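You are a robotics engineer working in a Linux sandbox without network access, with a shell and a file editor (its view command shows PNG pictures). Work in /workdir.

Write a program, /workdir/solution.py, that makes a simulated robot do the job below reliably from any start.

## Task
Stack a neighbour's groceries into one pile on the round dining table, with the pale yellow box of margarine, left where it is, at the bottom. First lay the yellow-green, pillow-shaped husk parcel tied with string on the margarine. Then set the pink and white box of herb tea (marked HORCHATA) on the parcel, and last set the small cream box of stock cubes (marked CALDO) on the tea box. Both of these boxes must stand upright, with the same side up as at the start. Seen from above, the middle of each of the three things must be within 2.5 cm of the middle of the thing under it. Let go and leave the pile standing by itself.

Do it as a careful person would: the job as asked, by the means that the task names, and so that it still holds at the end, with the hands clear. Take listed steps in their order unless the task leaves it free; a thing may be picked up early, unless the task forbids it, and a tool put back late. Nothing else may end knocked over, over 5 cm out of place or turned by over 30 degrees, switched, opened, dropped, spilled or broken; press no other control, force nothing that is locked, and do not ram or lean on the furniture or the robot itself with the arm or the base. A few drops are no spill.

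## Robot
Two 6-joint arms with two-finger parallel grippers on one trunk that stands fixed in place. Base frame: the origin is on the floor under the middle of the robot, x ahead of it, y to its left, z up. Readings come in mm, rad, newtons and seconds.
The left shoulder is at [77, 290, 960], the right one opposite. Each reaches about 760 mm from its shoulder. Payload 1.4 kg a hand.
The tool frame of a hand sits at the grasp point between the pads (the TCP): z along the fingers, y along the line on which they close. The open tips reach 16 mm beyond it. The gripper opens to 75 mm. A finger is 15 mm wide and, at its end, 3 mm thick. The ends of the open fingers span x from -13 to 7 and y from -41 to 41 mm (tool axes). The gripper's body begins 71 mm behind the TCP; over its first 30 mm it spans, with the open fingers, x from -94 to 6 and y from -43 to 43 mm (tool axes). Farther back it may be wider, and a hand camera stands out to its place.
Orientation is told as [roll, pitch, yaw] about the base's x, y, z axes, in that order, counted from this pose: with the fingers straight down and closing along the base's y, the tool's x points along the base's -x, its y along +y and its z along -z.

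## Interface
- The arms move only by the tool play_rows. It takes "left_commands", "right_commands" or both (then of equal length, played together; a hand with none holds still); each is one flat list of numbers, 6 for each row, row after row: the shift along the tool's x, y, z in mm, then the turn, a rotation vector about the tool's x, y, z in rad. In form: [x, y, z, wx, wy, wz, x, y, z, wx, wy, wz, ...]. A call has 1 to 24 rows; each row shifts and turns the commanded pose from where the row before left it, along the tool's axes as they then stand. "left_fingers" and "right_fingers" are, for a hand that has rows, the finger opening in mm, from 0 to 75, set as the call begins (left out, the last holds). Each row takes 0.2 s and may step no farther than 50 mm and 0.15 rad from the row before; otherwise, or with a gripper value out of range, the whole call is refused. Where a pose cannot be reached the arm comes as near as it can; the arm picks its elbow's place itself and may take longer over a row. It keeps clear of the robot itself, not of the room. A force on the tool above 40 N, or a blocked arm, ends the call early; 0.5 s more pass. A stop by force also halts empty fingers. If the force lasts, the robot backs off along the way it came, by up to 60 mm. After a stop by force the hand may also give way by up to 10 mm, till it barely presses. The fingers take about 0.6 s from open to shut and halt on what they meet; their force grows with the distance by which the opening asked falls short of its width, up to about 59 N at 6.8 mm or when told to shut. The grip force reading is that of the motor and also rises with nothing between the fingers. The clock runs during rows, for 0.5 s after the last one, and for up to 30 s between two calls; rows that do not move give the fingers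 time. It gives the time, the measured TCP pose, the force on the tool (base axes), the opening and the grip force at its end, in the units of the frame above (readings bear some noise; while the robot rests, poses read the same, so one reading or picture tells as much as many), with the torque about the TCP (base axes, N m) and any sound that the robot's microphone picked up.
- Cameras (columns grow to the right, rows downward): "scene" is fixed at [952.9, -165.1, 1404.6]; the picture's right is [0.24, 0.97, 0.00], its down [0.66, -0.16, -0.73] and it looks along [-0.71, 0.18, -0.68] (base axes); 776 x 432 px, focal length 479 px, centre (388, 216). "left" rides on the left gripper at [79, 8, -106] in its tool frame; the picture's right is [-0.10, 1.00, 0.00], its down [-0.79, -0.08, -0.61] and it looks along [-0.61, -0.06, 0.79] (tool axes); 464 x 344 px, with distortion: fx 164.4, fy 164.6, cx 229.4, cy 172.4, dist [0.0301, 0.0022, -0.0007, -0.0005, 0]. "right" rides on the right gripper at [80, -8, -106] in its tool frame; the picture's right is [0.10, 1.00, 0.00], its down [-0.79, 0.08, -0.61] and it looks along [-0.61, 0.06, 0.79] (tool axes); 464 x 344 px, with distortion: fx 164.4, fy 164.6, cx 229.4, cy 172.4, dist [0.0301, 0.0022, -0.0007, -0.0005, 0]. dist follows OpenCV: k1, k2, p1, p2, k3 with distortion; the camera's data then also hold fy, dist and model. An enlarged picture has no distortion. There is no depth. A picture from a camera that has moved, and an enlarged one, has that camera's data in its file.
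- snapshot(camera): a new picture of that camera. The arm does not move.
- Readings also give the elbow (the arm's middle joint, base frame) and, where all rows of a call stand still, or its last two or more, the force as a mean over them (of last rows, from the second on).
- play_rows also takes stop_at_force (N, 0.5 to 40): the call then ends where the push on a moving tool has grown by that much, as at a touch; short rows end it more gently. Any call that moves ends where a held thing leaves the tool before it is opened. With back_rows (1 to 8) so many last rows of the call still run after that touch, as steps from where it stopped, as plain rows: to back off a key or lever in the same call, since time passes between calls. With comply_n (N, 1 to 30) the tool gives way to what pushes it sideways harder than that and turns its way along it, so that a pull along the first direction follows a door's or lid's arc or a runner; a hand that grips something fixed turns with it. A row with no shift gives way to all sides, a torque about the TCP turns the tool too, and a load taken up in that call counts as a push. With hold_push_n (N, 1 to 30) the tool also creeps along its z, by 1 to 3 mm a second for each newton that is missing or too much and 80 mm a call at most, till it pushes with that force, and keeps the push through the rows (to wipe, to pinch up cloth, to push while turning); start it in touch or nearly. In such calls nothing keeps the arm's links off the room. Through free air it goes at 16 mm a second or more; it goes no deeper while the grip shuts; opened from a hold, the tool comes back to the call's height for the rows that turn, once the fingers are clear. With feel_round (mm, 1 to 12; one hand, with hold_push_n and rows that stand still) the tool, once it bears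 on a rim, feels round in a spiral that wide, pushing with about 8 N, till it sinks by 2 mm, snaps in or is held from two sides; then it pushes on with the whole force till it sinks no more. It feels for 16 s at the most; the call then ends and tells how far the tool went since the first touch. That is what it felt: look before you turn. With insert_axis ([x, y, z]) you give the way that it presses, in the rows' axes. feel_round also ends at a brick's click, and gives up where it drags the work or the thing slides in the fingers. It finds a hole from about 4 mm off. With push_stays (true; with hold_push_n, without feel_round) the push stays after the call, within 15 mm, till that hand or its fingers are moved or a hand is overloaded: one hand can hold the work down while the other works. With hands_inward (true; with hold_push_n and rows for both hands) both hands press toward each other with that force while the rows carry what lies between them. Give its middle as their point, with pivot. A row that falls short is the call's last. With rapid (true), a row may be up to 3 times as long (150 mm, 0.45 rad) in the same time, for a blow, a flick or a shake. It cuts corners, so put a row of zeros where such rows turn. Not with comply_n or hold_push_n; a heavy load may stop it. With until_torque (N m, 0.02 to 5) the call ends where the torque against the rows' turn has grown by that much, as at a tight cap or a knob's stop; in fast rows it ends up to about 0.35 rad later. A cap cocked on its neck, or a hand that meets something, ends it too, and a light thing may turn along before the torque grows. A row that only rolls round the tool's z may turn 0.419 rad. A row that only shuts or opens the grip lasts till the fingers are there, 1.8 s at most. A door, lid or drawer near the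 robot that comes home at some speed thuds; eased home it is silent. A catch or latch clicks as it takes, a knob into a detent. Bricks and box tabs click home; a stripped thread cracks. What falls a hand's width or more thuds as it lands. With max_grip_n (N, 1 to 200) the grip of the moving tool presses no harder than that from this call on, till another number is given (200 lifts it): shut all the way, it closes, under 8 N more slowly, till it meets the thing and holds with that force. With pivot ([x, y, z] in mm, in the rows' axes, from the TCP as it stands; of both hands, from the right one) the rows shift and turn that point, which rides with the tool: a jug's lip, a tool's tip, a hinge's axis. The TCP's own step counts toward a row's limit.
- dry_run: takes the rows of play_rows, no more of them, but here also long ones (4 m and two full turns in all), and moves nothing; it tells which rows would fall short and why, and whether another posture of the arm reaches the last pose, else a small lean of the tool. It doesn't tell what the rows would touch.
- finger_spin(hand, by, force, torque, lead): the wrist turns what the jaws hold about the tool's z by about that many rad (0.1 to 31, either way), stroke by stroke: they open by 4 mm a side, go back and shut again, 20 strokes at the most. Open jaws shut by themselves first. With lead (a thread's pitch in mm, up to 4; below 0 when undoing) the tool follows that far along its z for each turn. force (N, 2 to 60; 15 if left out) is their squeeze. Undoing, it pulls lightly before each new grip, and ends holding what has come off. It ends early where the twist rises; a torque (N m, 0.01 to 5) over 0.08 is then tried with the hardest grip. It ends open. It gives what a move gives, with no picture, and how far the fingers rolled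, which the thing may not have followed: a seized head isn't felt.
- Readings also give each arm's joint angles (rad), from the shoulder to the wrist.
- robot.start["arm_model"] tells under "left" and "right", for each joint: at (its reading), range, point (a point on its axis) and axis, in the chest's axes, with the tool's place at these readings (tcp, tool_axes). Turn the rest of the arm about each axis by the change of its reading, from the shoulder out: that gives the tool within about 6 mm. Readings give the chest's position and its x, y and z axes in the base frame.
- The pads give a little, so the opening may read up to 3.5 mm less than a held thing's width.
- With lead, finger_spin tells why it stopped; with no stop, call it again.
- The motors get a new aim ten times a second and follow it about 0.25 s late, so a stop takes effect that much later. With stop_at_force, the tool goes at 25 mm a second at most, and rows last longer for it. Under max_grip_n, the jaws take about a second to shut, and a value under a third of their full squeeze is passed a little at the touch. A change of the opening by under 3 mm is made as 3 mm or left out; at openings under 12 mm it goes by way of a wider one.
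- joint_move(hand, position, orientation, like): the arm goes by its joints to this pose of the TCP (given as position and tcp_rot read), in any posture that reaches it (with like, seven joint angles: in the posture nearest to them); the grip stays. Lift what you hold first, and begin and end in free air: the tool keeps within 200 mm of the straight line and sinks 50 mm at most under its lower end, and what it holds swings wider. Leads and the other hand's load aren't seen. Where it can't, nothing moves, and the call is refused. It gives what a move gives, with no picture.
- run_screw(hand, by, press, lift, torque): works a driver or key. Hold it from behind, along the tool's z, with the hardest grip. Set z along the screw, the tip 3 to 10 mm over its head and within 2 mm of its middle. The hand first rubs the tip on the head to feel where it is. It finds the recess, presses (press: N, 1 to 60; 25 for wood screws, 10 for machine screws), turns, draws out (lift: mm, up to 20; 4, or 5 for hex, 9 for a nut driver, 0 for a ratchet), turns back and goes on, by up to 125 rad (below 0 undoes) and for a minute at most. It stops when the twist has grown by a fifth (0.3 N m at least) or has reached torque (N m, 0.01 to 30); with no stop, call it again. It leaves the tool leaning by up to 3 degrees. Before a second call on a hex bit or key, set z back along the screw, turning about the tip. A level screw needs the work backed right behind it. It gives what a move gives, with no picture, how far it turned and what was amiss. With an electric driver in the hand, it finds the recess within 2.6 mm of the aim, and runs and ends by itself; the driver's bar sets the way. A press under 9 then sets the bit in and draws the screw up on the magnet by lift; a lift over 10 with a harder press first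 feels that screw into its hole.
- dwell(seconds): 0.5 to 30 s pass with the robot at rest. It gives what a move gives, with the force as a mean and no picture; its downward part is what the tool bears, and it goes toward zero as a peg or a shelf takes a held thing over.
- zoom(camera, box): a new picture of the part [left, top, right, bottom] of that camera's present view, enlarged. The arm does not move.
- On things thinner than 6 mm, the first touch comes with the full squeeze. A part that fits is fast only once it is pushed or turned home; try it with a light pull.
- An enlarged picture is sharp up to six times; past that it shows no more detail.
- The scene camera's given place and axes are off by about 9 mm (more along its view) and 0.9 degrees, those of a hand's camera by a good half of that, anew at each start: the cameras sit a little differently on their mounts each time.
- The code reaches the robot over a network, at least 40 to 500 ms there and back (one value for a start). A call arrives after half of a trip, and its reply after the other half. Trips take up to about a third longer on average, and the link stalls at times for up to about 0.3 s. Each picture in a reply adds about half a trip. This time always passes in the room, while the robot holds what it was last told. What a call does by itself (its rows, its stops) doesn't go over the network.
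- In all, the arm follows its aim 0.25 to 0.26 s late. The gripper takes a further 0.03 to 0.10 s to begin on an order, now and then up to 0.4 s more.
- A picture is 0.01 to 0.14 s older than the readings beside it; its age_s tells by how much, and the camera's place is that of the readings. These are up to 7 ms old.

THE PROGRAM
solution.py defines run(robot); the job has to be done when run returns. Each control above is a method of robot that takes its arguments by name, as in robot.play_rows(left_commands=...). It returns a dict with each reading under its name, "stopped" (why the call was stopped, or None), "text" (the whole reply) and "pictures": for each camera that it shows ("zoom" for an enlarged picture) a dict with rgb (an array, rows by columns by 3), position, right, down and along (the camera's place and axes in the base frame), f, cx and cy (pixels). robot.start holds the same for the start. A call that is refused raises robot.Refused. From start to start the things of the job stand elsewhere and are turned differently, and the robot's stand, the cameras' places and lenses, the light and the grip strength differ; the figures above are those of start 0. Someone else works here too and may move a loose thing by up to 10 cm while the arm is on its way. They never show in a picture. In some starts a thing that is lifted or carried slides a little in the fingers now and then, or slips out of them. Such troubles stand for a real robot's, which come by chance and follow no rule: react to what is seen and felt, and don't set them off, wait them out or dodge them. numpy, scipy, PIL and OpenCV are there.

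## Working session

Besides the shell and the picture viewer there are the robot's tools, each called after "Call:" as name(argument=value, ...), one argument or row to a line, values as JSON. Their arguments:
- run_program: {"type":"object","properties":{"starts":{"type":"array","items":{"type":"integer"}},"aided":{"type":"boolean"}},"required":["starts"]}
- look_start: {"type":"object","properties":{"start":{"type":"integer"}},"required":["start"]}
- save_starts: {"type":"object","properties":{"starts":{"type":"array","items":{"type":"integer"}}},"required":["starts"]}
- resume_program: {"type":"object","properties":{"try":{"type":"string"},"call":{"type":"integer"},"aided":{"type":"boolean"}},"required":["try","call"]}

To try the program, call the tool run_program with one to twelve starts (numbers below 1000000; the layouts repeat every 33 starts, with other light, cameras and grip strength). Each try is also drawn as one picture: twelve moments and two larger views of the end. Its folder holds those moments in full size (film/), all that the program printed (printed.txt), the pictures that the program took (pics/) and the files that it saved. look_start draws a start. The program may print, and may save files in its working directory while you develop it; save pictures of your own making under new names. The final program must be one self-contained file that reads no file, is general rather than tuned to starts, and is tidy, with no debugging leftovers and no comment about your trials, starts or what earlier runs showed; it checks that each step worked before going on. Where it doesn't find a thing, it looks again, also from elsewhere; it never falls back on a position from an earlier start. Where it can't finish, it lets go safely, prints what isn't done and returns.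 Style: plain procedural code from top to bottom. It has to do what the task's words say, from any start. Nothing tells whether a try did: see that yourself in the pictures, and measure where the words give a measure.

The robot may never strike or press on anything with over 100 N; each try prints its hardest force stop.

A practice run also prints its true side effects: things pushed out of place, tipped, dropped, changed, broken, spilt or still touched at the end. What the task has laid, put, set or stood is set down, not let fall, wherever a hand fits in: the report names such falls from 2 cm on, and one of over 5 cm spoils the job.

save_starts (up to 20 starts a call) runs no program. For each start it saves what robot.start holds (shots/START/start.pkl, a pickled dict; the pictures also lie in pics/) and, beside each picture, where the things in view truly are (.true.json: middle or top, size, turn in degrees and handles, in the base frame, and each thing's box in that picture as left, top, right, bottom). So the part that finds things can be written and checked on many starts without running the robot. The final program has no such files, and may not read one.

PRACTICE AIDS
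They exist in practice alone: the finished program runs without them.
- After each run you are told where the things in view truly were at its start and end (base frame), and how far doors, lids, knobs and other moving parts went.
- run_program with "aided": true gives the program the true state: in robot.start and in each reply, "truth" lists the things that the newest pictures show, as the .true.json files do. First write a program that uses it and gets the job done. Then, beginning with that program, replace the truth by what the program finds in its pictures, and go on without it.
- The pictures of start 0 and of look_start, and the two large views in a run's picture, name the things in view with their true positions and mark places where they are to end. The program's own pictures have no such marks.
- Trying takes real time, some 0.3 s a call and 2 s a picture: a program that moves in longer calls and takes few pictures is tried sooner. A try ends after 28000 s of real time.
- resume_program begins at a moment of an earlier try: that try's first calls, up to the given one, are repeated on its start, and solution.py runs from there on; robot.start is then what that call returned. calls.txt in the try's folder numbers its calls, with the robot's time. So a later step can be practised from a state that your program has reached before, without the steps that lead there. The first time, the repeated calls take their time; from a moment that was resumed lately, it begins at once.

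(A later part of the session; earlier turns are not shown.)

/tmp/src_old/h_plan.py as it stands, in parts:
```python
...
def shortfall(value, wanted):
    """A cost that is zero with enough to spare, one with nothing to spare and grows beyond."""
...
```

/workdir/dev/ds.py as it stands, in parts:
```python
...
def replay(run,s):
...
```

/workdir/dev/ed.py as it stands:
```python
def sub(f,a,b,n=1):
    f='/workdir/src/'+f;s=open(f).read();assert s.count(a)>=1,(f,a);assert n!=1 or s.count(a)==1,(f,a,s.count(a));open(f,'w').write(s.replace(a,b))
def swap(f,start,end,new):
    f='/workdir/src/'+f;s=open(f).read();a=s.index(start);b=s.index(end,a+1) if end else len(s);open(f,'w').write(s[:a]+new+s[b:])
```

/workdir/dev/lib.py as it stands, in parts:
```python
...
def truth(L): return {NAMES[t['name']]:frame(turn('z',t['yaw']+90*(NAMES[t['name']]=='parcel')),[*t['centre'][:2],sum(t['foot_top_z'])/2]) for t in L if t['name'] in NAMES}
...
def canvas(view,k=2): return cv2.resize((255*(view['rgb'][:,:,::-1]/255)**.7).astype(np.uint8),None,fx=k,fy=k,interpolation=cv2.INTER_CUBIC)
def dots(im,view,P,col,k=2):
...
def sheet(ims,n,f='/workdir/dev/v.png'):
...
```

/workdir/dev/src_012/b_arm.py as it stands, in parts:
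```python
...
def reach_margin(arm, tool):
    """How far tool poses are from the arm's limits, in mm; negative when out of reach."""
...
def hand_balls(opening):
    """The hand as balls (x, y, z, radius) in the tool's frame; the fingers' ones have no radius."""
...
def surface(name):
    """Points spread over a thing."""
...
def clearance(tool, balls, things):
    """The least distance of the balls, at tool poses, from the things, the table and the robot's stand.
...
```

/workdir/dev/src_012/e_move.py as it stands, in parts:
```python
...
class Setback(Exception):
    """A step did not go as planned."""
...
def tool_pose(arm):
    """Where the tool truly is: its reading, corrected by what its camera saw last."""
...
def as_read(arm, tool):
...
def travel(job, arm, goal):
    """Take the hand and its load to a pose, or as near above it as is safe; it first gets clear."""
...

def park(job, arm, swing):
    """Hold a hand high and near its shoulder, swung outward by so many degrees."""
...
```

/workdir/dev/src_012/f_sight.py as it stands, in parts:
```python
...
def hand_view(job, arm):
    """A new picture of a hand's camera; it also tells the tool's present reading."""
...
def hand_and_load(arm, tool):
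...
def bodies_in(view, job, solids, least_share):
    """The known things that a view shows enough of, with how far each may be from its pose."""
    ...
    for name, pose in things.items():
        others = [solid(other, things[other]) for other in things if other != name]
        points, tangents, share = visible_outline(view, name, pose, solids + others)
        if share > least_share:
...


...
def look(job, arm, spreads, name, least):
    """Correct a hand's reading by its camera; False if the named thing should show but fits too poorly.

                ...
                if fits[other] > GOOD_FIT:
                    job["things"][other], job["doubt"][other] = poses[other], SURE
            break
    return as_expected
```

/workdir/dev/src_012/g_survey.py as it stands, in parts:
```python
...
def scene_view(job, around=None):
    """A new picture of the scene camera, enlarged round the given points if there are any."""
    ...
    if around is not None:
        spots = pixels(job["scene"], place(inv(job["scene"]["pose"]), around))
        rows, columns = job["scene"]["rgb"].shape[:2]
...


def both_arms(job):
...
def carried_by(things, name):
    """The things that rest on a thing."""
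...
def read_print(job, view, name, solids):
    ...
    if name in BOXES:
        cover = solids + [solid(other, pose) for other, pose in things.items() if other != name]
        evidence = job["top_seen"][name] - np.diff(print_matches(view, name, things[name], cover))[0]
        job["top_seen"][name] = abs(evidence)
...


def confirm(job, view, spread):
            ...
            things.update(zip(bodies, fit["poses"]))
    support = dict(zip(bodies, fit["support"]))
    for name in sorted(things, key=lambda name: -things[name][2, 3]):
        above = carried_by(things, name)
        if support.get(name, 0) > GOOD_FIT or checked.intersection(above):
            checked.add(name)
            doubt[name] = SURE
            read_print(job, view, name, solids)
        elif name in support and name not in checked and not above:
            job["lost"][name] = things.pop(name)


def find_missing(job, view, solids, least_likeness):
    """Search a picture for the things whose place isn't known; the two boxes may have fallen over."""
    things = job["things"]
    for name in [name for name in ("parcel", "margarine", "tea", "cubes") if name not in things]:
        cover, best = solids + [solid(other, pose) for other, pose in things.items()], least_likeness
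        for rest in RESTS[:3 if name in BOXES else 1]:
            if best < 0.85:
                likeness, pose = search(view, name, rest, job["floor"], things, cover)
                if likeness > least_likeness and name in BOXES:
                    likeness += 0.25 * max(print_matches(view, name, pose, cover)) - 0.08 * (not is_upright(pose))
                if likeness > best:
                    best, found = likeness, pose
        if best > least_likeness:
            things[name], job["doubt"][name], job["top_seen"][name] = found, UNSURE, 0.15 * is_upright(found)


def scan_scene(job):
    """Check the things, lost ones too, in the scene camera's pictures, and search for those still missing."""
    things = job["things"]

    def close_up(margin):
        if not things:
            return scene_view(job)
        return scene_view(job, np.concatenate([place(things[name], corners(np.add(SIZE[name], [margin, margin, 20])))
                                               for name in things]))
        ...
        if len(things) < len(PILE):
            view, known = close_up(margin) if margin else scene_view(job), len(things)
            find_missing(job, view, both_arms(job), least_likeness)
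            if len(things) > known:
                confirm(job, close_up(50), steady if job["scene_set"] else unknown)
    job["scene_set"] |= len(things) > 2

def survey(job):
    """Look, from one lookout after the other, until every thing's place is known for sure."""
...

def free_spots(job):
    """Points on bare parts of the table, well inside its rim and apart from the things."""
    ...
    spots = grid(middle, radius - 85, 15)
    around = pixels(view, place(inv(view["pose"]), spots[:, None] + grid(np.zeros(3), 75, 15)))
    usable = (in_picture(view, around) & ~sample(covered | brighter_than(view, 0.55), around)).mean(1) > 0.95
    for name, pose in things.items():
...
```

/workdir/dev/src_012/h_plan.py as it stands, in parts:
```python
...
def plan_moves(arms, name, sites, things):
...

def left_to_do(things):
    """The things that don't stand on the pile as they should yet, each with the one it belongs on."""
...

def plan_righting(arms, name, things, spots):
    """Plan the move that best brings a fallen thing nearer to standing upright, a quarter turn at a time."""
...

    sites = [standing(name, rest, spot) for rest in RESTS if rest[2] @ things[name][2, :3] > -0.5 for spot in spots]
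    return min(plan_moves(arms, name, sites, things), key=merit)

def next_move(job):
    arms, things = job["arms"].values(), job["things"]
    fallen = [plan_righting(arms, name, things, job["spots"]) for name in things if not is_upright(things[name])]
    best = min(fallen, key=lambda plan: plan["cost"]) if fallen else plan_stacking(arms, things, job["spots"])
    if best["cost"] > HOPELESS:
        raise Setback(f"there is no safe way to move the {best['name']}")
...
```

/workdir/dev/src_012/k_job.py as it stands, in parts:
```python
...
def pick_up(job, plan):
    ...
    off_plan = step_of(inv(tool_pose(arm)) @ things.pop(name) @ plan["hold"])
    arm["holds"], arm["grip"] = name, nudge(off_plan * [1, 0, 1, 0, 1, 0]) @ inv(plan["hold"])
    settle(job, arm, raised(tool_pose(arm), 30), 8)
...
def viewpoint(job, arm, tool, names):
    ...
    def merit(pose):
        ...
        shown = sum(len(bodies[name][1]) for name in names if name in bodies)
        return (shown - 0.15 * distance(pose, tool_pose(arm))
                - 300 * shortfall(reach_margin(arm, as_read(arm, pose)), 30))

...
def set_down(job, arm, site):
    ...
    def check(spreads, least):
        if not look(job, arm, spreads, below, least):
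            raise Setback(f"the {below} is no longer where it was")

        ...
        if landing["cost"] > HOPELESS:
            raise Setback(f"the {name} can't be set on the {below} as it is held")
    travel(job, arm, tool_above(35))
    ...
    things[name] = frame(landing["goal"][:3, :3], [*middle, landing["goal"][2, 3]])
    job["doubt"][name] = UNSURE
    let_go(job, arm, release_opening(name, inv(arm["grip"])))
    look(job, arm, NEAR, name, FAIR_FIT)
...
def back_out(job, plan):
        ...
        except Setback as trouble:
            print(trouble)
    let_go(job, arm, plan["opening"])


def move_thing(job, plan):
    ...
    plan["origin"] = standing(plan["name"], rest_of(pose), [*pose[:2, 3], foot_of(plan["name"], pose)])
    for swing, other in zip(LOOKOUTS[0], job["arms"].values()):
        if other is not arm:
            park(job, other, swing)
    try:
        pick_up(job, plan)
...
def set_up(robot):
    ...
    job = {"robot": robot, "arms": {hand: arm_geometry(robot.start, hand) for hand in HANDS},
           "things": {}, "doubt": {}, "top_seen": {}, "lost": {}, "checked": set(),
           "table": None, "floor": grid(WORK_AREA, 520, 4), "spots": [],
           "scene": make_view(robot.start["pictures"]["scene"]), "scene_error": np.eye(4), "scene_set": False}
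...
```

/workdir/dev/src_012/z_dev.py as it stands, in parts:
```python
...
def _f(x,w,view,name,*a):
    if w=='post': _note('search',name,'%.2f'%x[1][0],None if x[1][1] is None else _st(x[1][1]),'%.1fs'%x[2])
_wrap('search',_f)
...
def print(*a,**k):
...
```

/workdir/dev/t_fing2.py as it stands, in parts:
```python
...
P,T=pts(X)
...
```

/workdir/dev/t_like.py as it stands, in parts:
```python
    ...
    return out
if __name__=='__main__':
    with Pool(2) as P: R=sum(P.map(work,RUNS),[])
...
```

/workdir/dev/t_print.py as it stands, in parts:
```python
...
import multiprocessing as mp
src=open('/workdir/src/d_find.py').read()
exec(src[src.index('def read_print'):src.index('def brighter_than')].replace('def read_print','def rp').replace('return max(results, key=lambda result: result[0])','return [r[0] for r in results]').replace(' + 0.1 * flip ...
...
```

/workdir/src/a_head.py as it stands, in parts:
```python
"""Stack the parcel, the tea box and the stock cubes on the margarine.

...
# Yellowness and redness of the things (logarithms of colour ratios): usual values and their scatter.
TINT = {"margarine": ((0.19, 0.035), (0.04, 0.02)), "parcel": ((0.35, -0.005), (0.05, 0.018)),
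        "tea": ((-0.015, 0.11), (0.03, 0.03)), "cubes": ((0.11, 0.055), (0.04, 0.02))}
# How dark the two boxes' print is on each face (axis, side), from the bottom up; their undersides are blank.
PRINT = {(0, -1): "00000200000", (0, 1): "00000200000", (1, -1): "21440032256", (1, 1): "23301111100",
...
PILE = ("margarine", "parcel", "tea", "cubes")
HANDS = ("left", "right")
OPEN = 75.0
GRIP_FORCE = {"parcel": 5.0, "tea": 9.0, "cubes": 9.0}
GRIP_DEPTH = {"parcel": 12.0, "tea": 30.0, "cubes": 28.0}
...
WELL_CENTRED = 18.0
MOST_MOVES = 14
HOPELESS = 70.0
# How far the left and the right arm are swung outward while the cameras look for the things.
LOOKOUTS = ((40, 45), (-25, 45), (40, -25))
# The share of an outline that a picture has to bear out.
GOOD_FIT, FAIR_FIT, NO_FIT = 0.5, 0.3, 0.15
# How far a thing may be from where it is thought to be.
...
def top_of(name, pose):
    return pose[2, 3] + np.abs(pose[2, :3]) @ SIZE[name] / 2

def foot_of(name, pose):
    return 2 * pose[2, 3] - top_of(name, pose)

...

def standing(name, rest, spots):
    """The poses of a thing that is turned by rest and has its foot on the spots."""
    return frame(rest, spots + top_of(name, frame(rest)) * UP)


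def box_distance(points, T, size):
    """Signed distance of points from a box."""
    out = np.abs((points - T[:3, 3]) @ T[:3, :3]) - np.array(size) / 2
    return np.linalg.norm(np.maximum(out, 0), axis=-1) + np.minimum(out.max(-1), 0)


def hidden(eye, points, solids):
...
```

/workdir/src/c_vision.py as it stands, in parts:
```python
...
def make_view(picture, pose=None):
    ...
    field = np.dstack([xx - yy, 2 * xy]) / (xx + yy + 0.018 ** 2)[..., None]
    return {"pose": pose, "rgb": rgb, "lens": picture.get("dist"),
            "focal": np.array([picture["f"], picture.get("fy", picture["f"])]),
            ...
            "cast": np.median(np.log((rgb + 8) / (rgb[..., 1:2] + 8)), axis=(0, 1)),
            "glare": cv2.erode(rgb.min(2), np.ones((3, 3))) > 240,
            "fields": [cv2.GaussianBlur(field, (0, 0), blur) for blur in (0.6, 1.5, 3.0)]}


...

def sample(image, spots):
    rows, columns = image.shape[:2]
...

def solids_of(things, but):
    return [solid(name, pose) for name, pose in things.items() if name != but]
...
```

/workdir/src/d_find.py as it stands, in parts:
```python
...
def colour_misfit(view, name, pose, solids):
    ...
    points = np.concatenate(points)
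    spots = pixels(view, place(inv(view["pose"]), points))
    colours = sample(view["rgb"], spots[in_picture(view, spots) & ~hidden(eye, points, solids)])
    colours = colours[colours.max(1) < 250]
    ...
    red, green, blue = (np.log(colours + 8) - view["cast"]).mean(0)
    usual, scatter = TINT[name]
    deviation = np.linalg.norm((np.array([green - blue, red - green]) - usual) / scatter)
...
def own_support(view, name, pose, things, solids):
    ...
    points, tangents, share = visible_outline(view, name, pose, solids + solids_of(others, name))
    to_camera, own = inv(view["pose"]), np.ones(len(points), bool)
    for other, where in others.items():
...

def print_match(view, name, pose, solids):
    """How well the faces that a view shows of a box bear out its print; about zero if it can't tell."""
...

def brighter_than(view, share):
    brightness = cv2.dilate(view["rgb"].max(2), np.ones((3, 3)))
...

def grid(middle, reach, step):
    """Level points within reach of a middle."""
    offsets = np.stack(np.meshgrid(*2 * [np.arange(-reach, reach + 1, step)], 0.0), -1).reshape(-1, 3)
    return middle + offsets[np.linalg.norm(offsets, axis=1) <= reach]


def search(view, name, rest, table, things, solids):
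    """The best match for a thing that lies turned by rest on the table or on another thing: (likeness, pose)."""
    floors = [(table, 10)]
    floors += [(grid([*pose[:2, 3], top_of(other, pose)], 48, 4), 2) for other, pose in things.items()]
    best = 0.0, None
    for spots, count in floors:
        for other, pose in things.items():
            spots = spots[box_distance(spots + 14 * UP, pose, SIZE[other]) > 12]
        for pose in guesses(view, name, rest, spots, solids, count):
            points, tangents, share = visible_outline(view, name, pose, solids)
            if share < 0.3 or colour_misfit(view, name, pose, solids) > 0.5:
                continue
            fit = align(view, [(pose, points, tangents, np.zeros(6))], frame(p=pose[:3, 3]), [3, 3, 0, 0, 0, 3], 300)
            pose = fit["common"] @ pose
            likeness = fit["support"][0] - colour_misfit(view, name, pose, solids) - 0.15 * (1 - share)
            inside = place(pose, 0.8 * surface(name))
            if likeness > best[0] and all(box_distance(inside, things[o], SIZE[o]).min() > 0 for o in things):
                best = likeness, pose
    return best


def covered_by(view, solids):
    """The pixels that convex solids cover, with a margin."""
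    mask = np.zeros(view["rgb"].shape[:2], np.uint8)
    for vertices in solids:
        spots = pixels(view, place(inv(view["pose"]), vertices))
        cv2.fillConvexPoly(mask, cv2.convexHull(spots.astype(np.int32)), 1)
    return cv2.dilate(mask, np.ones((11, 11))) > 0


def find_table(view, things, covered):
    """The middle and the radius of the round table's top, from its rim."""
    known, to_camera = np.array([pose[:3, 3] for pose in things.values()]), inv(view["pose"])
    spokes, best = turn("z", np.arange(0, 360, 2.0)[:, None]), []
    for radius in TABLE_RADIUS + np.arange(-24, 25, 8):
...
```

```bash
cd /workdir/dev; python - <<'E'
from ed import *
# ---- head
swap('a_head.py','TINT = {','# How dark','''TINT = {"margarine": ((0.19, 0.035), (0.045, 0.02)), "parcel": ((0.35, 0.0), (0.05, 0.018)),
        "tea": ((-0.015, 0.095), (0.03, 0.03)), "cubes": ((0.095, 0.052), (0.04, 0.02))}
''')
swap('a_head.py','# How far the left and the right arm are swung','# The share of an outline','')
sub('a_head.py','MOST_MOVES = 14\n','MOST_MOVES = 14\nMOST_LOOKOUTS = 5\n')
sub('a_head.py','GOOD_FIT, FAIR_FIT, NO_FIT = 0.5, 0.3, 0.15','GOOD_FIT, FAIR_FIT, NO_FIT = 0.5, 0.3, 0.15')
sub('a_head.py','HANDS = ("left", "right")\n','HANDS = ("left", "right")\nPARKING_SWING = {"left": 40.0, "right": -45.0}\n')
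sub('a_head.py','return pose[2, 3] + np.abs(pose[2, :3]) @ SIZE[name] / 2','return pose[..., 2, 3] + np.abs(pose[..., 2, :3]) @ SIZE[name] / 2')
sub('a_head.py','return 2 * pose[2, 3] - top_of(name, pose)','return 2 * pose[..., 2, 3] - top_of(name, pose)')
swap('a_head.py','def standing(','def box_distance','''def standing(name, rest, spots):
    """The poses of a thing that is turned by rest and has its foot on the spots."""
    return raised(frame(rest, spots), top_of(name, frame(rest)))


def alike(a, b):
    """Whether two poses of a box fill about the same space."""
    return distance(a, b) < 12 and np.abs(np.diag(a[:3, :3].T @ b[:3, :3])).min() > 0.95


''')
# ---- vision
sub('c_vision.py','''def sample(image''','''def project(view, points):
    return pixels(view, place(inv(view["pose"]), points))


def sample(image''')
sub('c_vision.py','''            "glare": cv2.erode(rgb.min(2), np.ones((3, 3))) > 240,
''','''            "glare": cv2.erode(rgb.min(2), np.ones((3, 3))) > 240,
            "brightness": brightness / np.percentile(brightness, 99.5),
''')
sub('c_vision.py','''    return {"pose": pose, "rgb": rgb,''','''    brightness = cv2.dilate(rgb.max(2), np.ones((3, 3)))
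    return {"pose": pose, "rgb": rgb,''')
sub('c_vision.py','def solids_of(things, but):','def solids_of(things, but=None):')
# ---- find
swap('d_find.py','    spots = pixels(view, place(inv(view["pose"]), points))\n    colours','    usual, scatter','''    spots = project(view, points)
    colours = sample(view["rgb"], spots[in_picture(view, spots) & ~hidden(eye, points, solids)])
    if len(colours) < 10:
        return 0.1
    mean = np.average(colours, axis=0, weights=np.where(colours.max(1) < 250, 1, 0.15))
    red, green, blue = np.log(mean + 8) - view["cast"]
''')
swap('d_find.py','    to_camera, own = inv','def print_match(view','''    seen, own = inv(view["pose"]) @ pose, np.ones(len(points), bool)
    for other, where in others.items():
        theirs = visible_outline(view, other, where, solids + solids_of(others, other))[0]
        own &= (cdist(project(view, place(pose, points)), project(view, place(where, theirs))) > 3).all(1)
    support = edge_support(view, place(seen, points), rotate(seen, tangents))
    return support[own].sum() / (own.sum() + 0.2 * (~own).sum() + 1), share


''')
swap('d_find.py','def brighter_than','def covered_by','''def grid(middle, reach, step):
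    """Level points within reach of a middle."""
    offsets = np.stack(np.meshgrid(*2 * [np.arange(-reach, reach + 1, step)], 0.0), -1).reshape(-1, 3)
    return middle + offsets[np.linalg.norm(offsets, axis=1) <= reach]


def looks_bright(view, points, least=0.5):
    spots = project(view, points)
    return in_picture(view, spots) & (sample(view["brightness"], spots) > least)


def level_poses(view, name, rest, spots, solids):
    """The poses of a thing, turned by rest and with its foot on a spot, in which its top shows bright."""
    size = np.abs(rest) @ SIZE[name]
    tops = spots[looks_bright(view, spots + size[2] * UP)] + size[2] * UP
    tops = tops[~hidden(view["pose"][:3, 3], tops, solids)]
    poses = frame(turn("z", np.arange(0, 180, 7.5)[:, None])[:, None], tops).reshape(-1, 4, 4)
    filled = looks_bright(view, place(poses, corners(size * [0.6, 0.5, 0])[::2])).mean(1) > 0.7
    return poses[filled] @ frame(rest, -size[2] / 2 * UP)


def leaning_poses(view, name, spots, things, solids):
    """Random poses of a thing with its foot on a spot beside another thing, in which it shows bright."""
    gaps = [box_distance(spots, pose, SIZE[other]) for other, pose in things.items()]
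    spots, poses = spots[np.min(gaps, axis=0) < 0.6 * SIZE[name][0]], []
    for R in Rotation.random(60000, random_state=0).as_matrix().reshape(6, -1, 3, 3):
        heights = top_of(name, frame(R))
        for height in np.arange(heights.min(), heights.max(), 4):
            middles = spots + (height + 2) * UP
            middles = middles[looks_bright(view, middles, 0.3)]
            middles = middles[~hidden(view["pose"][:3, 3], middles, solids)]
            turns = R[(heights >= height) & (heights < height + 4)]
            if len(middles):
                poses.append(frame(turns, middles[np.random.default_rng(len(poses)).integers(len(middles), size=len(turns))]))
    return np.concatenate(poses) if poses else np.zeros((0, 4, 4))


def likeliest(view, name, poses, count):
    """The few distinct ones of many poses whose outlines match a picture best."""
    if len(poses) == 0:
        return []
    seen, merits, best = (inv(view["pose"]) @ poses).astype(np.float32), [], []
    blur = 1 if view["focal"][0] < 0.9 * np.linalg.norm(seen[:, :3, 3].mean(0)) else 2
    for part in np.array_split(seen, len(seen) // 1500 + 1):
        points, tangents, facing = outline(name, inv(part)[:, :3, 3], 18.0)
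        used = facing.any(0)
        match = edge_match(view, place(part, points[:, used]), rotate(part, tangents[used]), blur)
        merits.append((match * facing[:, used]).sum(1) / facing.sum(1))
    merits = np.concatenate(merits)
    while len(best) < count and (merits > 0.1).any():
        best.append(poses[merits.argmax()])
        merits[np.abs((poses - best[-1]) * [40, 40, 40, 1]).max((1, 2)) < 15] = 0
    return best


def search(view, name, rest, table, things, solids):
    """Likeness and pose of the matches for a thing that lies turned by rest, or that leans if rest is None."""
    eye, cover, matches = view["pose"][:3, 3], solids + solids_of(things), []
    if rest is None:
        guesses = likeliest(view, name, leaning_poses(view, name, table, things, cover), 25)
        spreads = [5, 5, 0, 7, 7, 7], [2, 2, 0, 2, 2, 2]
    else:
        guesses, spreads = [], [[3, 3, 0, 0, 0, 3]]
        for spots in [table] + [grid([*pose[:2, 3], top_of(other, pose)], 48, 4) for other, pose in things.items()]:
            count = 12 if spots is table else 2
            for other, pose in things.items():
                spots = spots[box_distance(spots + 14 * UP, pose, SIZE[other]) > 12]
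            guesses += likeliest(view, name, level_poses(view, name, rest, spots, cover), count)
    for pose in guesses:
        for spread in spreads:
            points, tangents, share = visible_outline(view, name, pose, cover)
            if share < 0.3 or colour_misfit(view, name, pose, cover) > 0.5:
                break
            fit = align(view, [(pose, points, tangents, np.zeros(6))], frame(p=pose[:3, 3]), spread, 100 * sum(spread[:1]) * (4 if rest is None else 1))
            foot, pose = foot_of(name, pose), fit["common"] @ pose
            sight = pose[:3, 3] - eye
            pose[:3, 3] += sight * (foot - foot_of(name, pose)) / sight[2]
        else:
            support, share = own_support(view, name, pose, things, solids)
            inside = place(pose, 0.8 * surface(name))
            if all(box_distance(inside, things[other], SIZE[other]).min() > 0 for other in things):
                matches.append((support - colour_misfit(view, name, pose, cover) - 0.15 * (1 - share), pose))
    return matches


''')
E
cat > t_lean.py <<'E'
from ds import *
def scene_at(run,s,call,known):
    err=None
    for i,job,cam,p,tr in replay(run,s):
        if cam not in('zoom','scene') or (err is not None and i!=call): continue
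        th={k:v for k,v in truth(tr.values()).items() if err is None or k in known}
        v=make_view(p);v['cast']=job['scene']['cast'];job['things']=th;job['doubt']=dict.fromkeys(th,1.5);sol=both_arms(job)
        if err is None and cam!='zoom': continue
        if err is not None: v['pose']=err@v['pose']
        for k in range(2):
            b=bodies_in(v,job,sol,.3)
            if not b: break
            fit=align(v,list(b.values()),v['pose'],[9,9,14,.6,.6,.6],6000) if err is None else refine(v,list(b.values()),v['pose'],[1,1,1,.1,.1,.1],np.zeros(6))
            v['pose']=inv(fit['common'])@v['pose'];err=inv(fit['common'])@(np.eye(4) if err is None else err);th.update(zip(b,fit['poses']))
        if i==call: return v,th,sol,tr
if __name__=='__main__':
    calls=[(i,cam,p['f']) for i,job,cam,p,tr in replay(12,62) if 98<i<112];print(calls)
    ims=[]
    for c,cam,f in calls[:4]:
        if cam not in('zoom','scene'): continue
        v,th,sol,tr=scene_at(12,62,c,('margarine','parcel','cubes'));t=time.time()
        M=sorted(search(v,'tea',None,grid(WORK_AREA,520,4),th,sol),key=lambda m:-m[0]);print(c,cam,'%.1fs'%(time.time()-t),[('%.2f'%l,P[:3,3],100*abs(P[2,:3])) for l,P in M[:3]])
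        im=canvas(v,1)
        if M: dots(im,v,place(M[0][1],visible_outline(v,'tea',M[0][1],[])[0]),(0,0,255),1)
        ims.append(cv2.resize(im,(776,432)))
    sheet(ims,2)
E
OMP_NUM_THREADS=1 python t_lean.py
```

```text
[(102, 'zoom', 1799.1), (103, 'scene', 545.6), (104, 'zoom', 935.2), (105, 'scene', 545.6), (107, 'zoom', 1799.1), (108, 'scene', 545.6), (109, 'zoom', 935.2), (110, 'scene', 545.6), (111, 'left', 164.4)]
102 zoom 11.7s [('0.87', array([391.9,  42.4, 820.4]), array([35.5, 86.9, 34.4])), ('0.62', array([395.4,  26.4, 821.5]), array([30.7, 62.1, 72.1])), ('0.49', array([415.7,  20.2, 830.9]), array([51.9, 62.1, 58.7]))]
103 scene 7.9s [('0.80', array([392. ,  42.6, 820.4]), array([35.6, 87.1, 33.8])), ('0.74', array([399.6,  25.9, 830. ]), array([48.6, 61.7, 61.9])), ('0.74', array([403.8,  23.1, 825.7]), array([38.1, 61.9, 68.7]))]
104 zoom 9.9s [('0.86', array([391.6,  43. , 819.9]), array([35.2, 87.1, 34.4])), ('0.67', array([400.6,  21. , 828.3]), array([48.2, 62. , 61.9])), ('0.65', array([395.4,  36.1, 821.5]), array([35.5, 28.8, 89. ]))]
105 scene 7.9s [('0.79', array([392. ,  42.6, 820.4]), array([35.6, 87.1, 33.8])), ('0.75', array([398.5,  27. , 828.5]), array([48.7, 61.6, 61.9])), ('0.74', array([403.8,  23.1, 825.7]), array([38.1, 61.9, 68.7]))]
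```

```bash
cd /workdir/dev; python - <<'E'
from ed import *
swap('d_find.py','def level_poses','def likeliest','''def bright_above(view, spots, height, solids, least=0.5):
    """The spots above which, at some height, a view shows something bright."""
    spots = spots[looks_bright(view, spots + height * UP, least)]
    return spots[~hidden(view["pose"][:3, 3], spots + height * UP, solids)]


''')
swap('d_find.py','def search(view','def covered_by','''def level_guesses(view, name, rest, table, things, solids):
    """Where a thing may lie, turned by rest, on the table or on another thing."""
    size, guesses = np.abs(rest) @ SIZE[name], []
    for spots in [table] + [grid([*pose[:2, 3], top_of(other, pose)], 48, 4) for other, pose in things.items()]:
        count = 12 if spots is table else 2
        for other, pose in things.items():
            spots = spots[box_distance(spots + 14 * UP, pose, SIZE[other]) > 12]
        tops = bright_above(view, spots, size[2], solids) + size[2] * UP
        poses = frame(turn("z", np.arange(0, 180, 7.5)[:, None])[:, None], tops).reshape(-1, 4, 4)
        filled = looks_bright(view, place(poses, corners(size * [0.6, 0.5, 0])[::2])).mean(1) > 0.7
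        guesses += likeliest(view, name, poses[filled] @ frame(rest, -size[2] / 2 * UP), count)
    return guesses


def leaning_guesses(view, name, table, things, solids):
    """Where a thing may lean on another one."""
    beside = np.zeros(len(table), bool)
    for other, pose in things.items():
        beside |= box_distance(table, pose, SIZE[other]) < 0.6 * SIZE[name][0]
    spots, rng = bright_above(view, table[beside], sum(SIZE[name]) / 4, solids, 0.3), np.random.default_rng()
    if len(spots) == 0:
        return []
    turns = Rotation.from_quat(rng.normal(size=(60000, 4))).as_matrix()
    return likeliest(view, name, standing(name, turns, rng.choice(spots, len(turns))), 25)


def search(view, name, rest, table, things, solids):
    """Likeness and pose of each match for a thing that lies turned by rest, or that leans if rest is None."""
    cover, matches = solids + solids_of(things), []
    if rest is None:
        guesses = leaning_guesses(view, name, table, things, cover)
        rounds = ([5, 5, 0, 7, 7, 7], 1500), ([2, 2, 0, 2, 2, 2], 300)
    else:
        guesses, rounds = level_guesses(view, name, rest, table, things, cover), [([3, 3, 0, 0, 0, 3], 300)]
    for pose in guesses:
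        for spread, effort in rounds:
            points, tangents, share = visible_outline(view, name, pose, cover)
            if share < 0.3 or colour_misfit(view, name, pose, cover) > 0.5:
                break
            fit = align(view, [(pose, points, tangents, np.zeros(6))], frame(p=pose[:3, 3]), spread, effort)
            foot, pose = foot_of(name, pose), fit["common"] @ pose
            sight = (pose - view["pose"])[:3, 3]
            pose[:3, 3] += sight * (foot - foot_of(name, pose)) / sight[2]
        else:
            support, share = own_support(view, name, pose, things, solids)
            gap = min((box_distance(place(pose, surface(name)), things[other], SIZE[other]).min()
                       for other in things), default=0)
            if gap > -9 and (rest is not None or gap < 9):
                matches.append((support - colour_misfit(view, name, pose, cover) - 0.15 * (1 - share), pose))
    return matches


''')
sub('d_find.py','''        spots = pixels(view, place(inv(view["pose"]), vertices))
        cv2.fillConvexPoly(mask, cv2.convexHull(spots.astype(np.int32)), 1)''','''        cv2.fillConvexPoly(mask, cv2.convexHull(project(view, vertices).astype(np.int32)), 1)''')
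sub('d_find.py','spots = pixels(view, place(inv(view["pose"]), points))','spots = project(view, points)')
# ---- move
swap('e_move.py','def park(',None,'''def overhead(arm, swing, radius, height, tilt):
    """A pose of a hand, swung about its arm's base and with the fingers tilted outward."""
    R = turn("z", swing)
    return frame(R @ turn("y", -tilt) @ FINGERS_DOWN, arm["base"] * [1, 1, 0] + R @ [radius, 0, TABLE_Z + height])


def park(job, but=None):
    """Hold the hands high and near their shoulders, out of the way."""
    for hand, arm in job["arms"].items():
        goal = overhead(arm, PARKING_SWING[hand], 250, 240, 12)
        if arm is not but and np.abs(goal - tool_pose(arm)).max() > 30:
            travel(job, arm, goal)
''')
# ---- sight
sub('f_sight.py','''        others = [solid(other, things[other]) for other in things if other != name]
        points, tangents, share = visible_outline(view, name, pose, solids + others)''','''        points, tangents, share = visible_outline(view, name, pose, solids + solids_of(things, name))''')
sub('f_sight.py','''                    job["things"][other], job["doubt"][other] = poses[other], SURE
''','''                    job["things"][other], job["doubt"][other] = poses[other], SURE
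                    job["checked"].add(other)
''')
# ---- survey
sub('g_survey.py','''pixels(job["scene"], place(inv(job["scene"]["pose"]), around))''','project(job["scene"], around)')
sub('g_survey.py','''        cover = solids + [solid(other, pose) for other, pose in things.items() if other != name]
''','''        cover = solids + solids_of(things, name)
''')
swap('g_survey.py','    support = dict(zip(bodies','def scan_scene','''    for name in sorted(things, key=lambda name: -things[name][2, 3]):
        above = carried_by(things, name)
        support, share = own_support(view, name, things[name], things, solids)
        if share > 0.3 and support > 0.9 * GOOD_FIT or checked.intersection(above):
            checked.add(name)
            doubt[name] = SURE
            read_print(job, view, name, solids)
        elif share > 0.3 and name not in checked and not above:
            job["lost"][name] = things.pop(name)


def find_missing(job, view, solids, least_likeness):
    """Search a picture for the things whose place isn't known, fallen over too; True if it shows any."""
    things, known = job["things"], len(job["things"])

    def merit(likeness, pose):
        likeness -= 0.2 * sum(other == name and alike(pose, wrong) for other, wrong in job["refuted"])
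        if likeness > least_likeness and name in BOXES:
            likeness += 0.25 * max(print_matches(view, name, pose, solids + solids_of(things)))
        return likeness - 0.08 * (not is_upright(pose)) - 0.08 * (rest is None)

    for name in [name for name in ("parcel", "margarine", "tea", "cubes") if name not in things]:
        best, found = least_likeness, None
        for rest in [*RESTS[:3 if name in BOXES else 1], None]:
            if best < 0.85 and (rest is not None or name in job["handled"]):
                for likeness, pose in search(view, name, rest, job["floor"], things, solids):
                    if merit(likeness, pose) > best:
                        best, found = merit(likeness, pose), pose
        if found is not None:
            things[name], job["doubt"][name], job["top_seen"][name] = found, UNSURE, 0.15 * is_upright(found)
    return len(things) > known


''')
sub('g_survey.py','''            view, known = close_up(margin) if margin else scene_view(job), len(things)
            find_missing(job, view, both_arms(job), least_likeness)
            if len(things) > known:
''','''            if find_missing(job, close_up(margin) if margin else scene_view(job), both_arms(job), least_likeness):
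''')
swap('g_survey.py','def survey(job)','def free_spots','''def in_sight(view, places, solids):
    """Which places a view shows, with some room round them."""
    around = places[:, None] + grid(np.zeros(3), 30, 30)
    return (in_picture(view, project(view, around)) & ~hidden(view["pose"][:3, 3], around, solids)).all(1)


def best_lookout(job, places, interest):
    """The arm and the pose from which a hand's camera best sees the places of interest, and which it sees."""
    things, lookouts = job["things"], []
    for arm in job["arms"].values():
        for swing, radius, tilt in np.random.default_rng().uniform([-70, 250, 0], [70, 560, 35], (80, 3)):
            tool = overhead(arm, swing, radius, 210, tilt)
            if reach_margin(arm, as_read(arm, tool)) > 25 and clearance(tool, hand_balls(OPEN), things) > TRAVEL_GAP:
                view = dict(arm["view"], pose=tool @ arm["mount"])
                seen = in_sight(view, places, hand_and_load(arm, tool) + solids_of(things))
                gain = seen @ (interest / np.linalg.norm(places - view["pose"][:3, 3], axis=1) ** 2)
                lookouts.append((gain, arm, tool, seen))
    return max(lookouts, key=lambda lookout: lookout[0])[1:]


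def survey(job):
    """Look with the scene camera and, while a thing's place is in doubt, from lookouts with the hands' cameras."""
    things, places = job["things"], job["floor"][::50] + 25 * UP
    park(job)
    job["checked"].clear()
    scan_scene(job)
    unseen = 1 - 0.7 * in_sight(job["scene"], places, both_arms(job) + solids_of(things))
    for _ in range(MOST_LOOKOUTS):
        suspected = [things[name][:3, 3] if name in things else job["mishap"]
                     for name in PILE if name not in things or job["doubt"][name] > SURE]
        if not suspected:
            break
        arm, tool, seen = best_lookout(job, places, unseen * np.exp(-(cdist(places, suspected).min(1) / 200) ** 2))
        unseen[seen] *= 0.3
        park(job, but=arm)
        travel(job, arm, tool)
        look(job, arm, WIDE, None, GOOD_FIT)
        if find_missing(job, hand_view(job, arm), hand_and_load(arm, tool_pose(arm)), 0.55):
            look(job, arm, NEAR, None, GOOD_FIT)
        scan_scene(job)
    park(job)


''')
sub('g_survey.py','''    around = pixels(view, place(inv(view["pose"]), spots[:, None] + grid(np.zeros(3), 75, 15)))
    usable = (in_picture(view, around) & ~sample(covered | brighter_than(view, 0.55), around)).mean(1) > 0.95''','''    around = project(view, spots[:, None] + grid(np.zeros(3), 75, 15))
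    usable = (in_picture(view, around) & ~sample(covered | (view["brightness"] > 0.55), around)).mean(1) > 0.95''')
# ---- plan
swap('h_plan.py','def left_to_do','def plan_righting','''def left_to_do(job):
    """The things that aren't set down on the pile as they should be yet, each with the one it belongs on."""
    things, pairs = job["things"], list(zip(PILE[1:], PILE))
    while pairs and all(name in things for name in pairs[0]):
        name, below = pairs[0]
        centred = np.linalg.norm((things[name] - things[below])[:2, 3]) < WELL_CENTRED
        rests = is_upright(things[name]) and name in carried_by(things, below)
        if not (centred and rests and job["handled"].get(name) == below):
            break
        pairs.pop(0)
    return pairs


def plan_pile(arms, pairs, things):
    """Plans for setting things on each other, in the order of the pairs."""
    things, plans = dict(things), []
    for name, below in pairs:
        plans += plan_moves(arms, name, [below], things)
        things[name] = plans[-1]["goal"]
    return plans


def plan_stacking(arms, pairs, things, spots):
    """Plan the next step of the pile, or else to put a thing aside if that makes the rest much easier."""
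    direct = plan_pile(arms, pairs, things)
    best, least = direct[0], sum(plan["cost"] for plan in direct)
    if max(plan["cost"] for plan in direct) > 6:
        for name, _ in pairs:
            asides = plan_moves(arms, name, [standing(name, RESTS[0], spot) for spot in spots], things)
            for aside in sorted(asides, key=lambda plan: plan["cost"])[:4]:
                rest = plan_pile(arms, pairs, {**things, name: aside["goal"]})
                total = 3 + aside["cost"] + sum(plan["cost"] for plan in rest)
                if total < least:
                    best, least = aside, total
    return best


''')
sub('h_plan.py','''    sites = [standing(name, rest, spot) for rest in RESTS if rest[2] @ things[name][2, :3] > -0.5 for spot in spots]
''','''    rests = [rest for rest in RESTS[:6 if name in BOXES else 1] if rest[2] @ rest_of(things[name])[2] > -0.5]
    sites = [standing(name, rest, spot) for rest in rests for spot in spots]
''')
sub('h_plan.py','''    arms, things = job["arms"].values(), job["things"]
    fallen = [plan_righting(arms, name, things, job["spots"]) for name in things if not is_upright(things[name])]
    best = min(fallen, key=lambda plan: plan["cost"]) if fallen else plan_stacking(arms, things, job["spots"])
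''','''    arms, things, spots = job["arms"].values(), job["things"], job["spots"]
    fallen = [plan_righting(arms, name, things, spots) for name in things if not is_upright(things[name])]
    best = min(fallen, key=lambda plan: plan["cost"]) if fallen else plan_stacking(arms, left_to_do(job), things, spots)
''')
# ---- job
sub('k_job.py','''            job["lost"][name] = things.pop(name)
            raise Setback(f"the {name} is no longer where it was")''','''            job["refuted"].append((name, things.pop(name)))
            raise Setback(f"the hand's camera does not find the {name} where expected")''')
sub('k_job.py','''raise Setback(f"the {below} is no longer where it was")''','''raise Setback(f"the hand's camera does not find the {below} where expected")''')
sub('k_job.py','as it is held','with this grip')
sub('k_job.py','''    arm["holds"], arm["grip"] = name, nudge(''','''    job["handled"][name] = None
    arm["holds"], arm["grip"] = name, nudge(''')
sub('k_job.py','''    job["doubt"][name] = UNSURE
    let_go''','''    job["doubt"][name], job["handled"][name] = UNSURE, below
    let_go''')
sub('k_job.py','''        return (shown - 0.15 * distance(pose, tool_pose(arm))
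''','''        inside_rim = job["table"][1] - np.linalg.norm(pose[:2, 3] - job["table"][0][:2])
        return (shown - 0.15 * distance(pose, tool_pose(arm)) - 100 * shortfall(inside_rim, 120)
''')
sub('k_job.py','''    for swing, other in zip(LOOKOUTS[0], job["arms"].values()):
        if other is not arm:
            park(job, other, swing)
''','')
sub('k_job.py','''        print(trouble)
        back_out(job, plan)
''','''        print(trouble)
        job["mishap"] = tool_pose(arm)[:3, 3]
        back_out(job, plan)
''')
sub('k_job.py','''"lost": {}, "checked": set(),
''','''"lost": {}, "checked": set(), "refuted": [],
           "handled": {}, "mishap": WORK_AREA,
''')
sub('k_job.py','left_to_do(things)','left_to_do(job)',0)
sub('z_dev.py','''_note('search',name,'%.2f'%x[1][0],None if x[1][1] is None else _st(x[1][1]),'%.1fs'%x[2])''','''_note('search',name,*['%.2f %s'%(l,_st(P)) for l,P in sorted(x[1],key=lambda m:-m[0])[:2]],'%.1fs'%x[2])''')
E
grep -n "LOOKOUTS\|brighter_than\|guesses(" ../src/*.py; OMP_NUM_THREADS=1 python t_lean.py; cat t_plan.py
```

```text
../src/a_head.py:41:MOST_LOOKOUTS = 5
../src/d_find.py:94:def level_guesses(view, name, rest, table, things, solids):
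../src/d_find.py:108:def leaning_guesses(view, name, table, things, solids):
../src/d_find.py:124:        guesses = leaning_guesses(view, name, table, things, cover)
../src/d_find.py:127:        guesses, rounds = level_guesses(view, name, rest, table, things, cover), [([3, 3, 0, 0, 0, 3], 300)]
../src/g_survey.py:145:    for _ in range(MOST_LOOKOUTS):
[(102, 'zoom', 1799.1), (103, 'scene', 545.6), (104, 'zoom', 935.2), (105, 'scene', 545.6), (107, 'zoom', 1799.1), (108, 'scene', 545.6), (109, 'zoom', 935.2), (110, 'scene', 545.6), (111, 'left', 164.4)]
102 zoom 10.2s [('0.76', array([389.9,  41.1, 821.8]), array([42.8, 85.2, 30.1])), ('0.61', array([406.4,  22.9, 826.6]), array([78.3, 62.1,  2.8])), ('0.60', array([403.9,  23.5, 825.8]), array([78.4, 62.1,  0.4]))]
103 scene 7.2s [('0.75', array([390.9,  41.1, 822.3]), array([44.9, 84.7, 28.2])), ('0.73', array([388.6,  40.3, 823.2]), array([48.6, 83.6, 25.5])), ('0.73', array([389.3,  39.7, 823.2]), array([48.3, 83.6, 26.2]))]
104 zoom 7.0s [('0.86', array([390.9,  43.5, 819.2]), array([35. , 87.1, 34.4])), ('0.78', array([389.7,  39.7, 823.2]), array([48.2, 83.6, 26.3])), ('0.74', array([399.9,  28.2, 827.3]), array([43.2, 65.5, 62. ]))]
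105 scene 6.4s [('0.75', array([401.9,  20.7, 828.5]), array([46. , 61.6, 63.9])), ('0.75', array([399. ,  26.4, 829.3]), array([48.5, 61.7, 61.9])), ('0.59', array([397.2,  34.8, 824.9]), array([40.4, 39.3, 82.6]))]
from lib import *
import multiprocessing as mp
def mkarms(d):
    A={h:arm_geometry(d,h) for h in HANDS}
    for h,a in A.items(): a.update(hand=h,holds=None,failed=[],twist=np.eye(3),shift=np.zeros(3),read=read_pose(d,h),opening=75.)
    return A
def pl(p): return f"{p['name'][:3]}{'' if isinstance(p['site'],str) else p['site'][:2,3].round()} {p['arm']['hand'][0]} c{p['cost']:.1f} t{np.degrees(np.arccos(-p['hold'][2,2]))*np.sign(-p['hold'][2,0]):.0f} {(p['hold']@[-2,0,6,1])[[0,2]].round()} o{p['opening']:.0f}".ljust(36)
def mkjob(d,W):
    class R:
        def snapshot(s,camera): return d
    return dict(robot=R(),arms=mkarms(d),things=dict(W),doubt=dict.fromkeys(PILE,SURE),top_seen=dict.fromkeys(PILE,1.),lost={},checked=set(),table=None,floor=grid(WORK_AREA,520,4),scene=make_view(d['pictures']['scene']),scene_error=np.eye(4),scene_set=True)
def one(s):
    d,W=load_start(s);job=mkjob(d,W);o=f'{s:2d} ';t=time.time();job['spots']=free_spots(job)
    v=scene_view(job);im=canvas(v,1);c,R=find_table(v,W,covered_by(v,both_arms(job)));dots(im,v,c+R*turn('z',np.arange(0,360,2.)[:,None])[:,:,0],(0,0,255),1)
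    for p in job['spots']: dots(im,v,p+30*turn('z',np.arange(0,360,10.)[:,None])[:,:,0],(0,255,255),1)
    o+=f"n{len(job['spots'])} "
    for i in range(6):
        if not left_to_do(job['things']): break
        try: p=next_move(job)
        except Setback as e: o+=str(e);break
        im0=d['pictures']['scene']['rgb']=np.array(d['pictures']['scene']['rgb']);im0[covered_by(v,[solid(p['name'],job['things'][p['name']])])]=30
        job['things'][p['name']]=p['goal'];o+='| '+pl(p)
        if left_to_do(job['things']): job['spots']=free_spots(job)
    cv2.putText(im,str(s),(5,25),0,.8,(0,255,255),2)
    return o+'%.0fs'%(time.time()-t),cv2.resize(im,None,fx=.5,fy=.5,interpolation=cv2.INTER_AREA)
if __name__=='__main__':
    ims=[]
    for o,im in mp.Pool(2).imap(one,[int(x) for x in sys.argv[1:]] or STARTS): print(o,flush=True);ims.append(im)
    sheet(ims,4)
```

```bash
cd /workdir/dev; python - <<'E'
from ed import *
sub('h_plan.py','''    rests = [rest for rest in RESTS[:6 if name in BOXES else 1] if rest[2] @ rest_of(things[name])[2] > -0.5]
''','''    rests = [rest for rest in RESTS if rest[2] @ rest_of(things[name])[2] > -0.5]
''')
sub('d_find.py','''    turns = Rotation.from_quat(rng.normal(size=(60000, 4))).as_matrix()
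''','''    turns = Rotation.from_quat(rng.normal(size=(160000, 4))).as_matrix()
    turns = turns[turns[:, 2, 2] > 0]
''')
swap('d_find.py','def search(view','def covered_by','''def search(view, name, rest, table, things, solids):
    """Likeness and pose of each match for a thing that lies turned by rest, or that leans if rest is None."""
    cover, matches = solids + solids_of(things), []
    if rest is None:
        guesses, rounds = leaning_guesses(view, name, table, things, cover), 3 * [([4, 4, 0, 7, 7, 7], 2000)]
    else:
        guesses, rounds = level_guesses(view, name, rest, table, things, cover), [([3, 3, 0, 0, 0, 3], 300)]
    for pose in guesses:
        for spread, effort in rounds:
            points, tangents, share = visible_outline(view, name, pose, cover)
            if share < 0.3 or colour_misfit(view, name, pose, cover) > 0.5:
                break
            fit = align(view, [(pose, points, tangents, np.zeros(6))], frame(p=pose[:3, 3]), spread, effort)
            foot, pose = foot_of(name, pose), fit["common"] @ pose
            sight = (pose - view["pose"])[:3, 3]
            pose[:3, 3] += sight * (foot - foot_of(name, pose)) / sight[2]
            if fit["support"][0] < GOOD_FIT:
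                break
        else:
            support, share = own_support(view, name, pose, things, solids)
            gap = min((box_distance(place(pose, surface(name)), things[other], SIZE[other]).min()
                       for other in things), default=0)
            if gap > -9 and (rest is not None or gap < 9):
                matches.append((support - colour_misfit(view, name, pose, cover) - 0.15 * (1 - share), pose))
    return matches


''')
E
OMP_NUM_THREADS=1 python t_lean.py & OMP_NUM_THREADS=1 python t_lean.py; wait
```

```text
[(102, 'zoom', 1799.1), (103, 'scene', 545.6), (104, 'zoom', 935.2), (105, 'scene', 545.6), (107, 'zoom', 1799.1), (108, 'scene', 545.6), (109, 'zoom', 935.2), (110, 'scene', 545.6), (111, 'left', 164.4)]
102 zoom 9.7s [('0.88', array([390.8,  43.5, 819.3]), array([35.1, 87. , 34.5])), ('0.88', array([390.8,  43.6, 819.2]), array([35.1, 87.1, 34.5])), ('0.88', array([390.8,  43.6, 819.2]), array([35.1, 87.1, 34.5]))]
103 scene 6.3s [('0.76', array([400.6,  29.8, 825.1]), array([38. , 68.7, 61.9])), ('0.62', array([395.9,  36. , 821.6]), array([37. , 28.2, 88.5])), ('0.61', array([405.7,  25.1, 831.4]), array([77.9, 10. , 61.9]))]
104 zoom 10.3s [('0.86', array([391. ,  43.2, 819.4]), array([35.6, 86.9, 34.3])), ('0.86', array([390.8,  43.6, 819.2]), array([35. , 87.1, 34.5])), ('0.77', array([390. ,  39.7, 823.3]), array([48.9, 83.4, 25.6]))]
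105 scene 7.8s [('0.82', array([392.7,  42.8, 820.1]), array([37.5, 86.6, 33.2])), ('0.74', array([399.6,  27.8, 827.6]), array([44.1, 65. , 61.9])), ('0.69', array([394.1,  35.9, 828.1]), array([47.6, 41.2, 77.7]))]
[(102, 'zoom', 1799.1), (103, 'scene', 545.6), (104, 'zoom', 935.2), (105, 'scene', 545.6), (107, 'zoom', 1799.1), (108, 'scene', 545.6), (109, 'zoom', 935.2), (110, 'scene', 545.6), (111, 'left', 164.4)]
102 zoom 9.9s [('0.88', array([390.8,  43.6, 819.2]), array([35.1, 87.1, 34.5])), ('0.74', array([395.1,  39.8, 824. ]), array([35.8, 49.3, 79.3])), ('0.74', array([395.1,  39.8, 824. ]), array([35.7, 49.3, 79.3]))]
103 scene 7.2s [('0.78', array([392.7,  42.5, 820.6]), array([39.2, 86.2, 32.2])), ('0.74', array([399.8,  31.8, 825.4]), array([38.1, 64.7, 66.1])), ('0.73', array([399.1,  26.4, 829.3]), array([48.5, 61.7, 61.9]))]
104 zoom 13.6s [('0.77', array([389.7,  39.7, 823.3]), array([48.7, 83.4, 25.8])), ('0.76', array([389.6,  39.7, 823.3]), array([48.9, 83.4, 25.7])), ('0.73', array([399.8,  28.2, 827.3]), array([43.3, 65.4, 62. ]))]
105 scene 9.4s [('0.80', array([391.8,  43.1, 819.7]), array([36.3, 86.8, 33.9])), ('0.79', array([392.5,  42.2, 820.8]), array([39.6, 86.1, 32. ])), ('0.76', array([400.6,  29.8, 825.1]), array([38. , 68.7, 61.9]))]
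```

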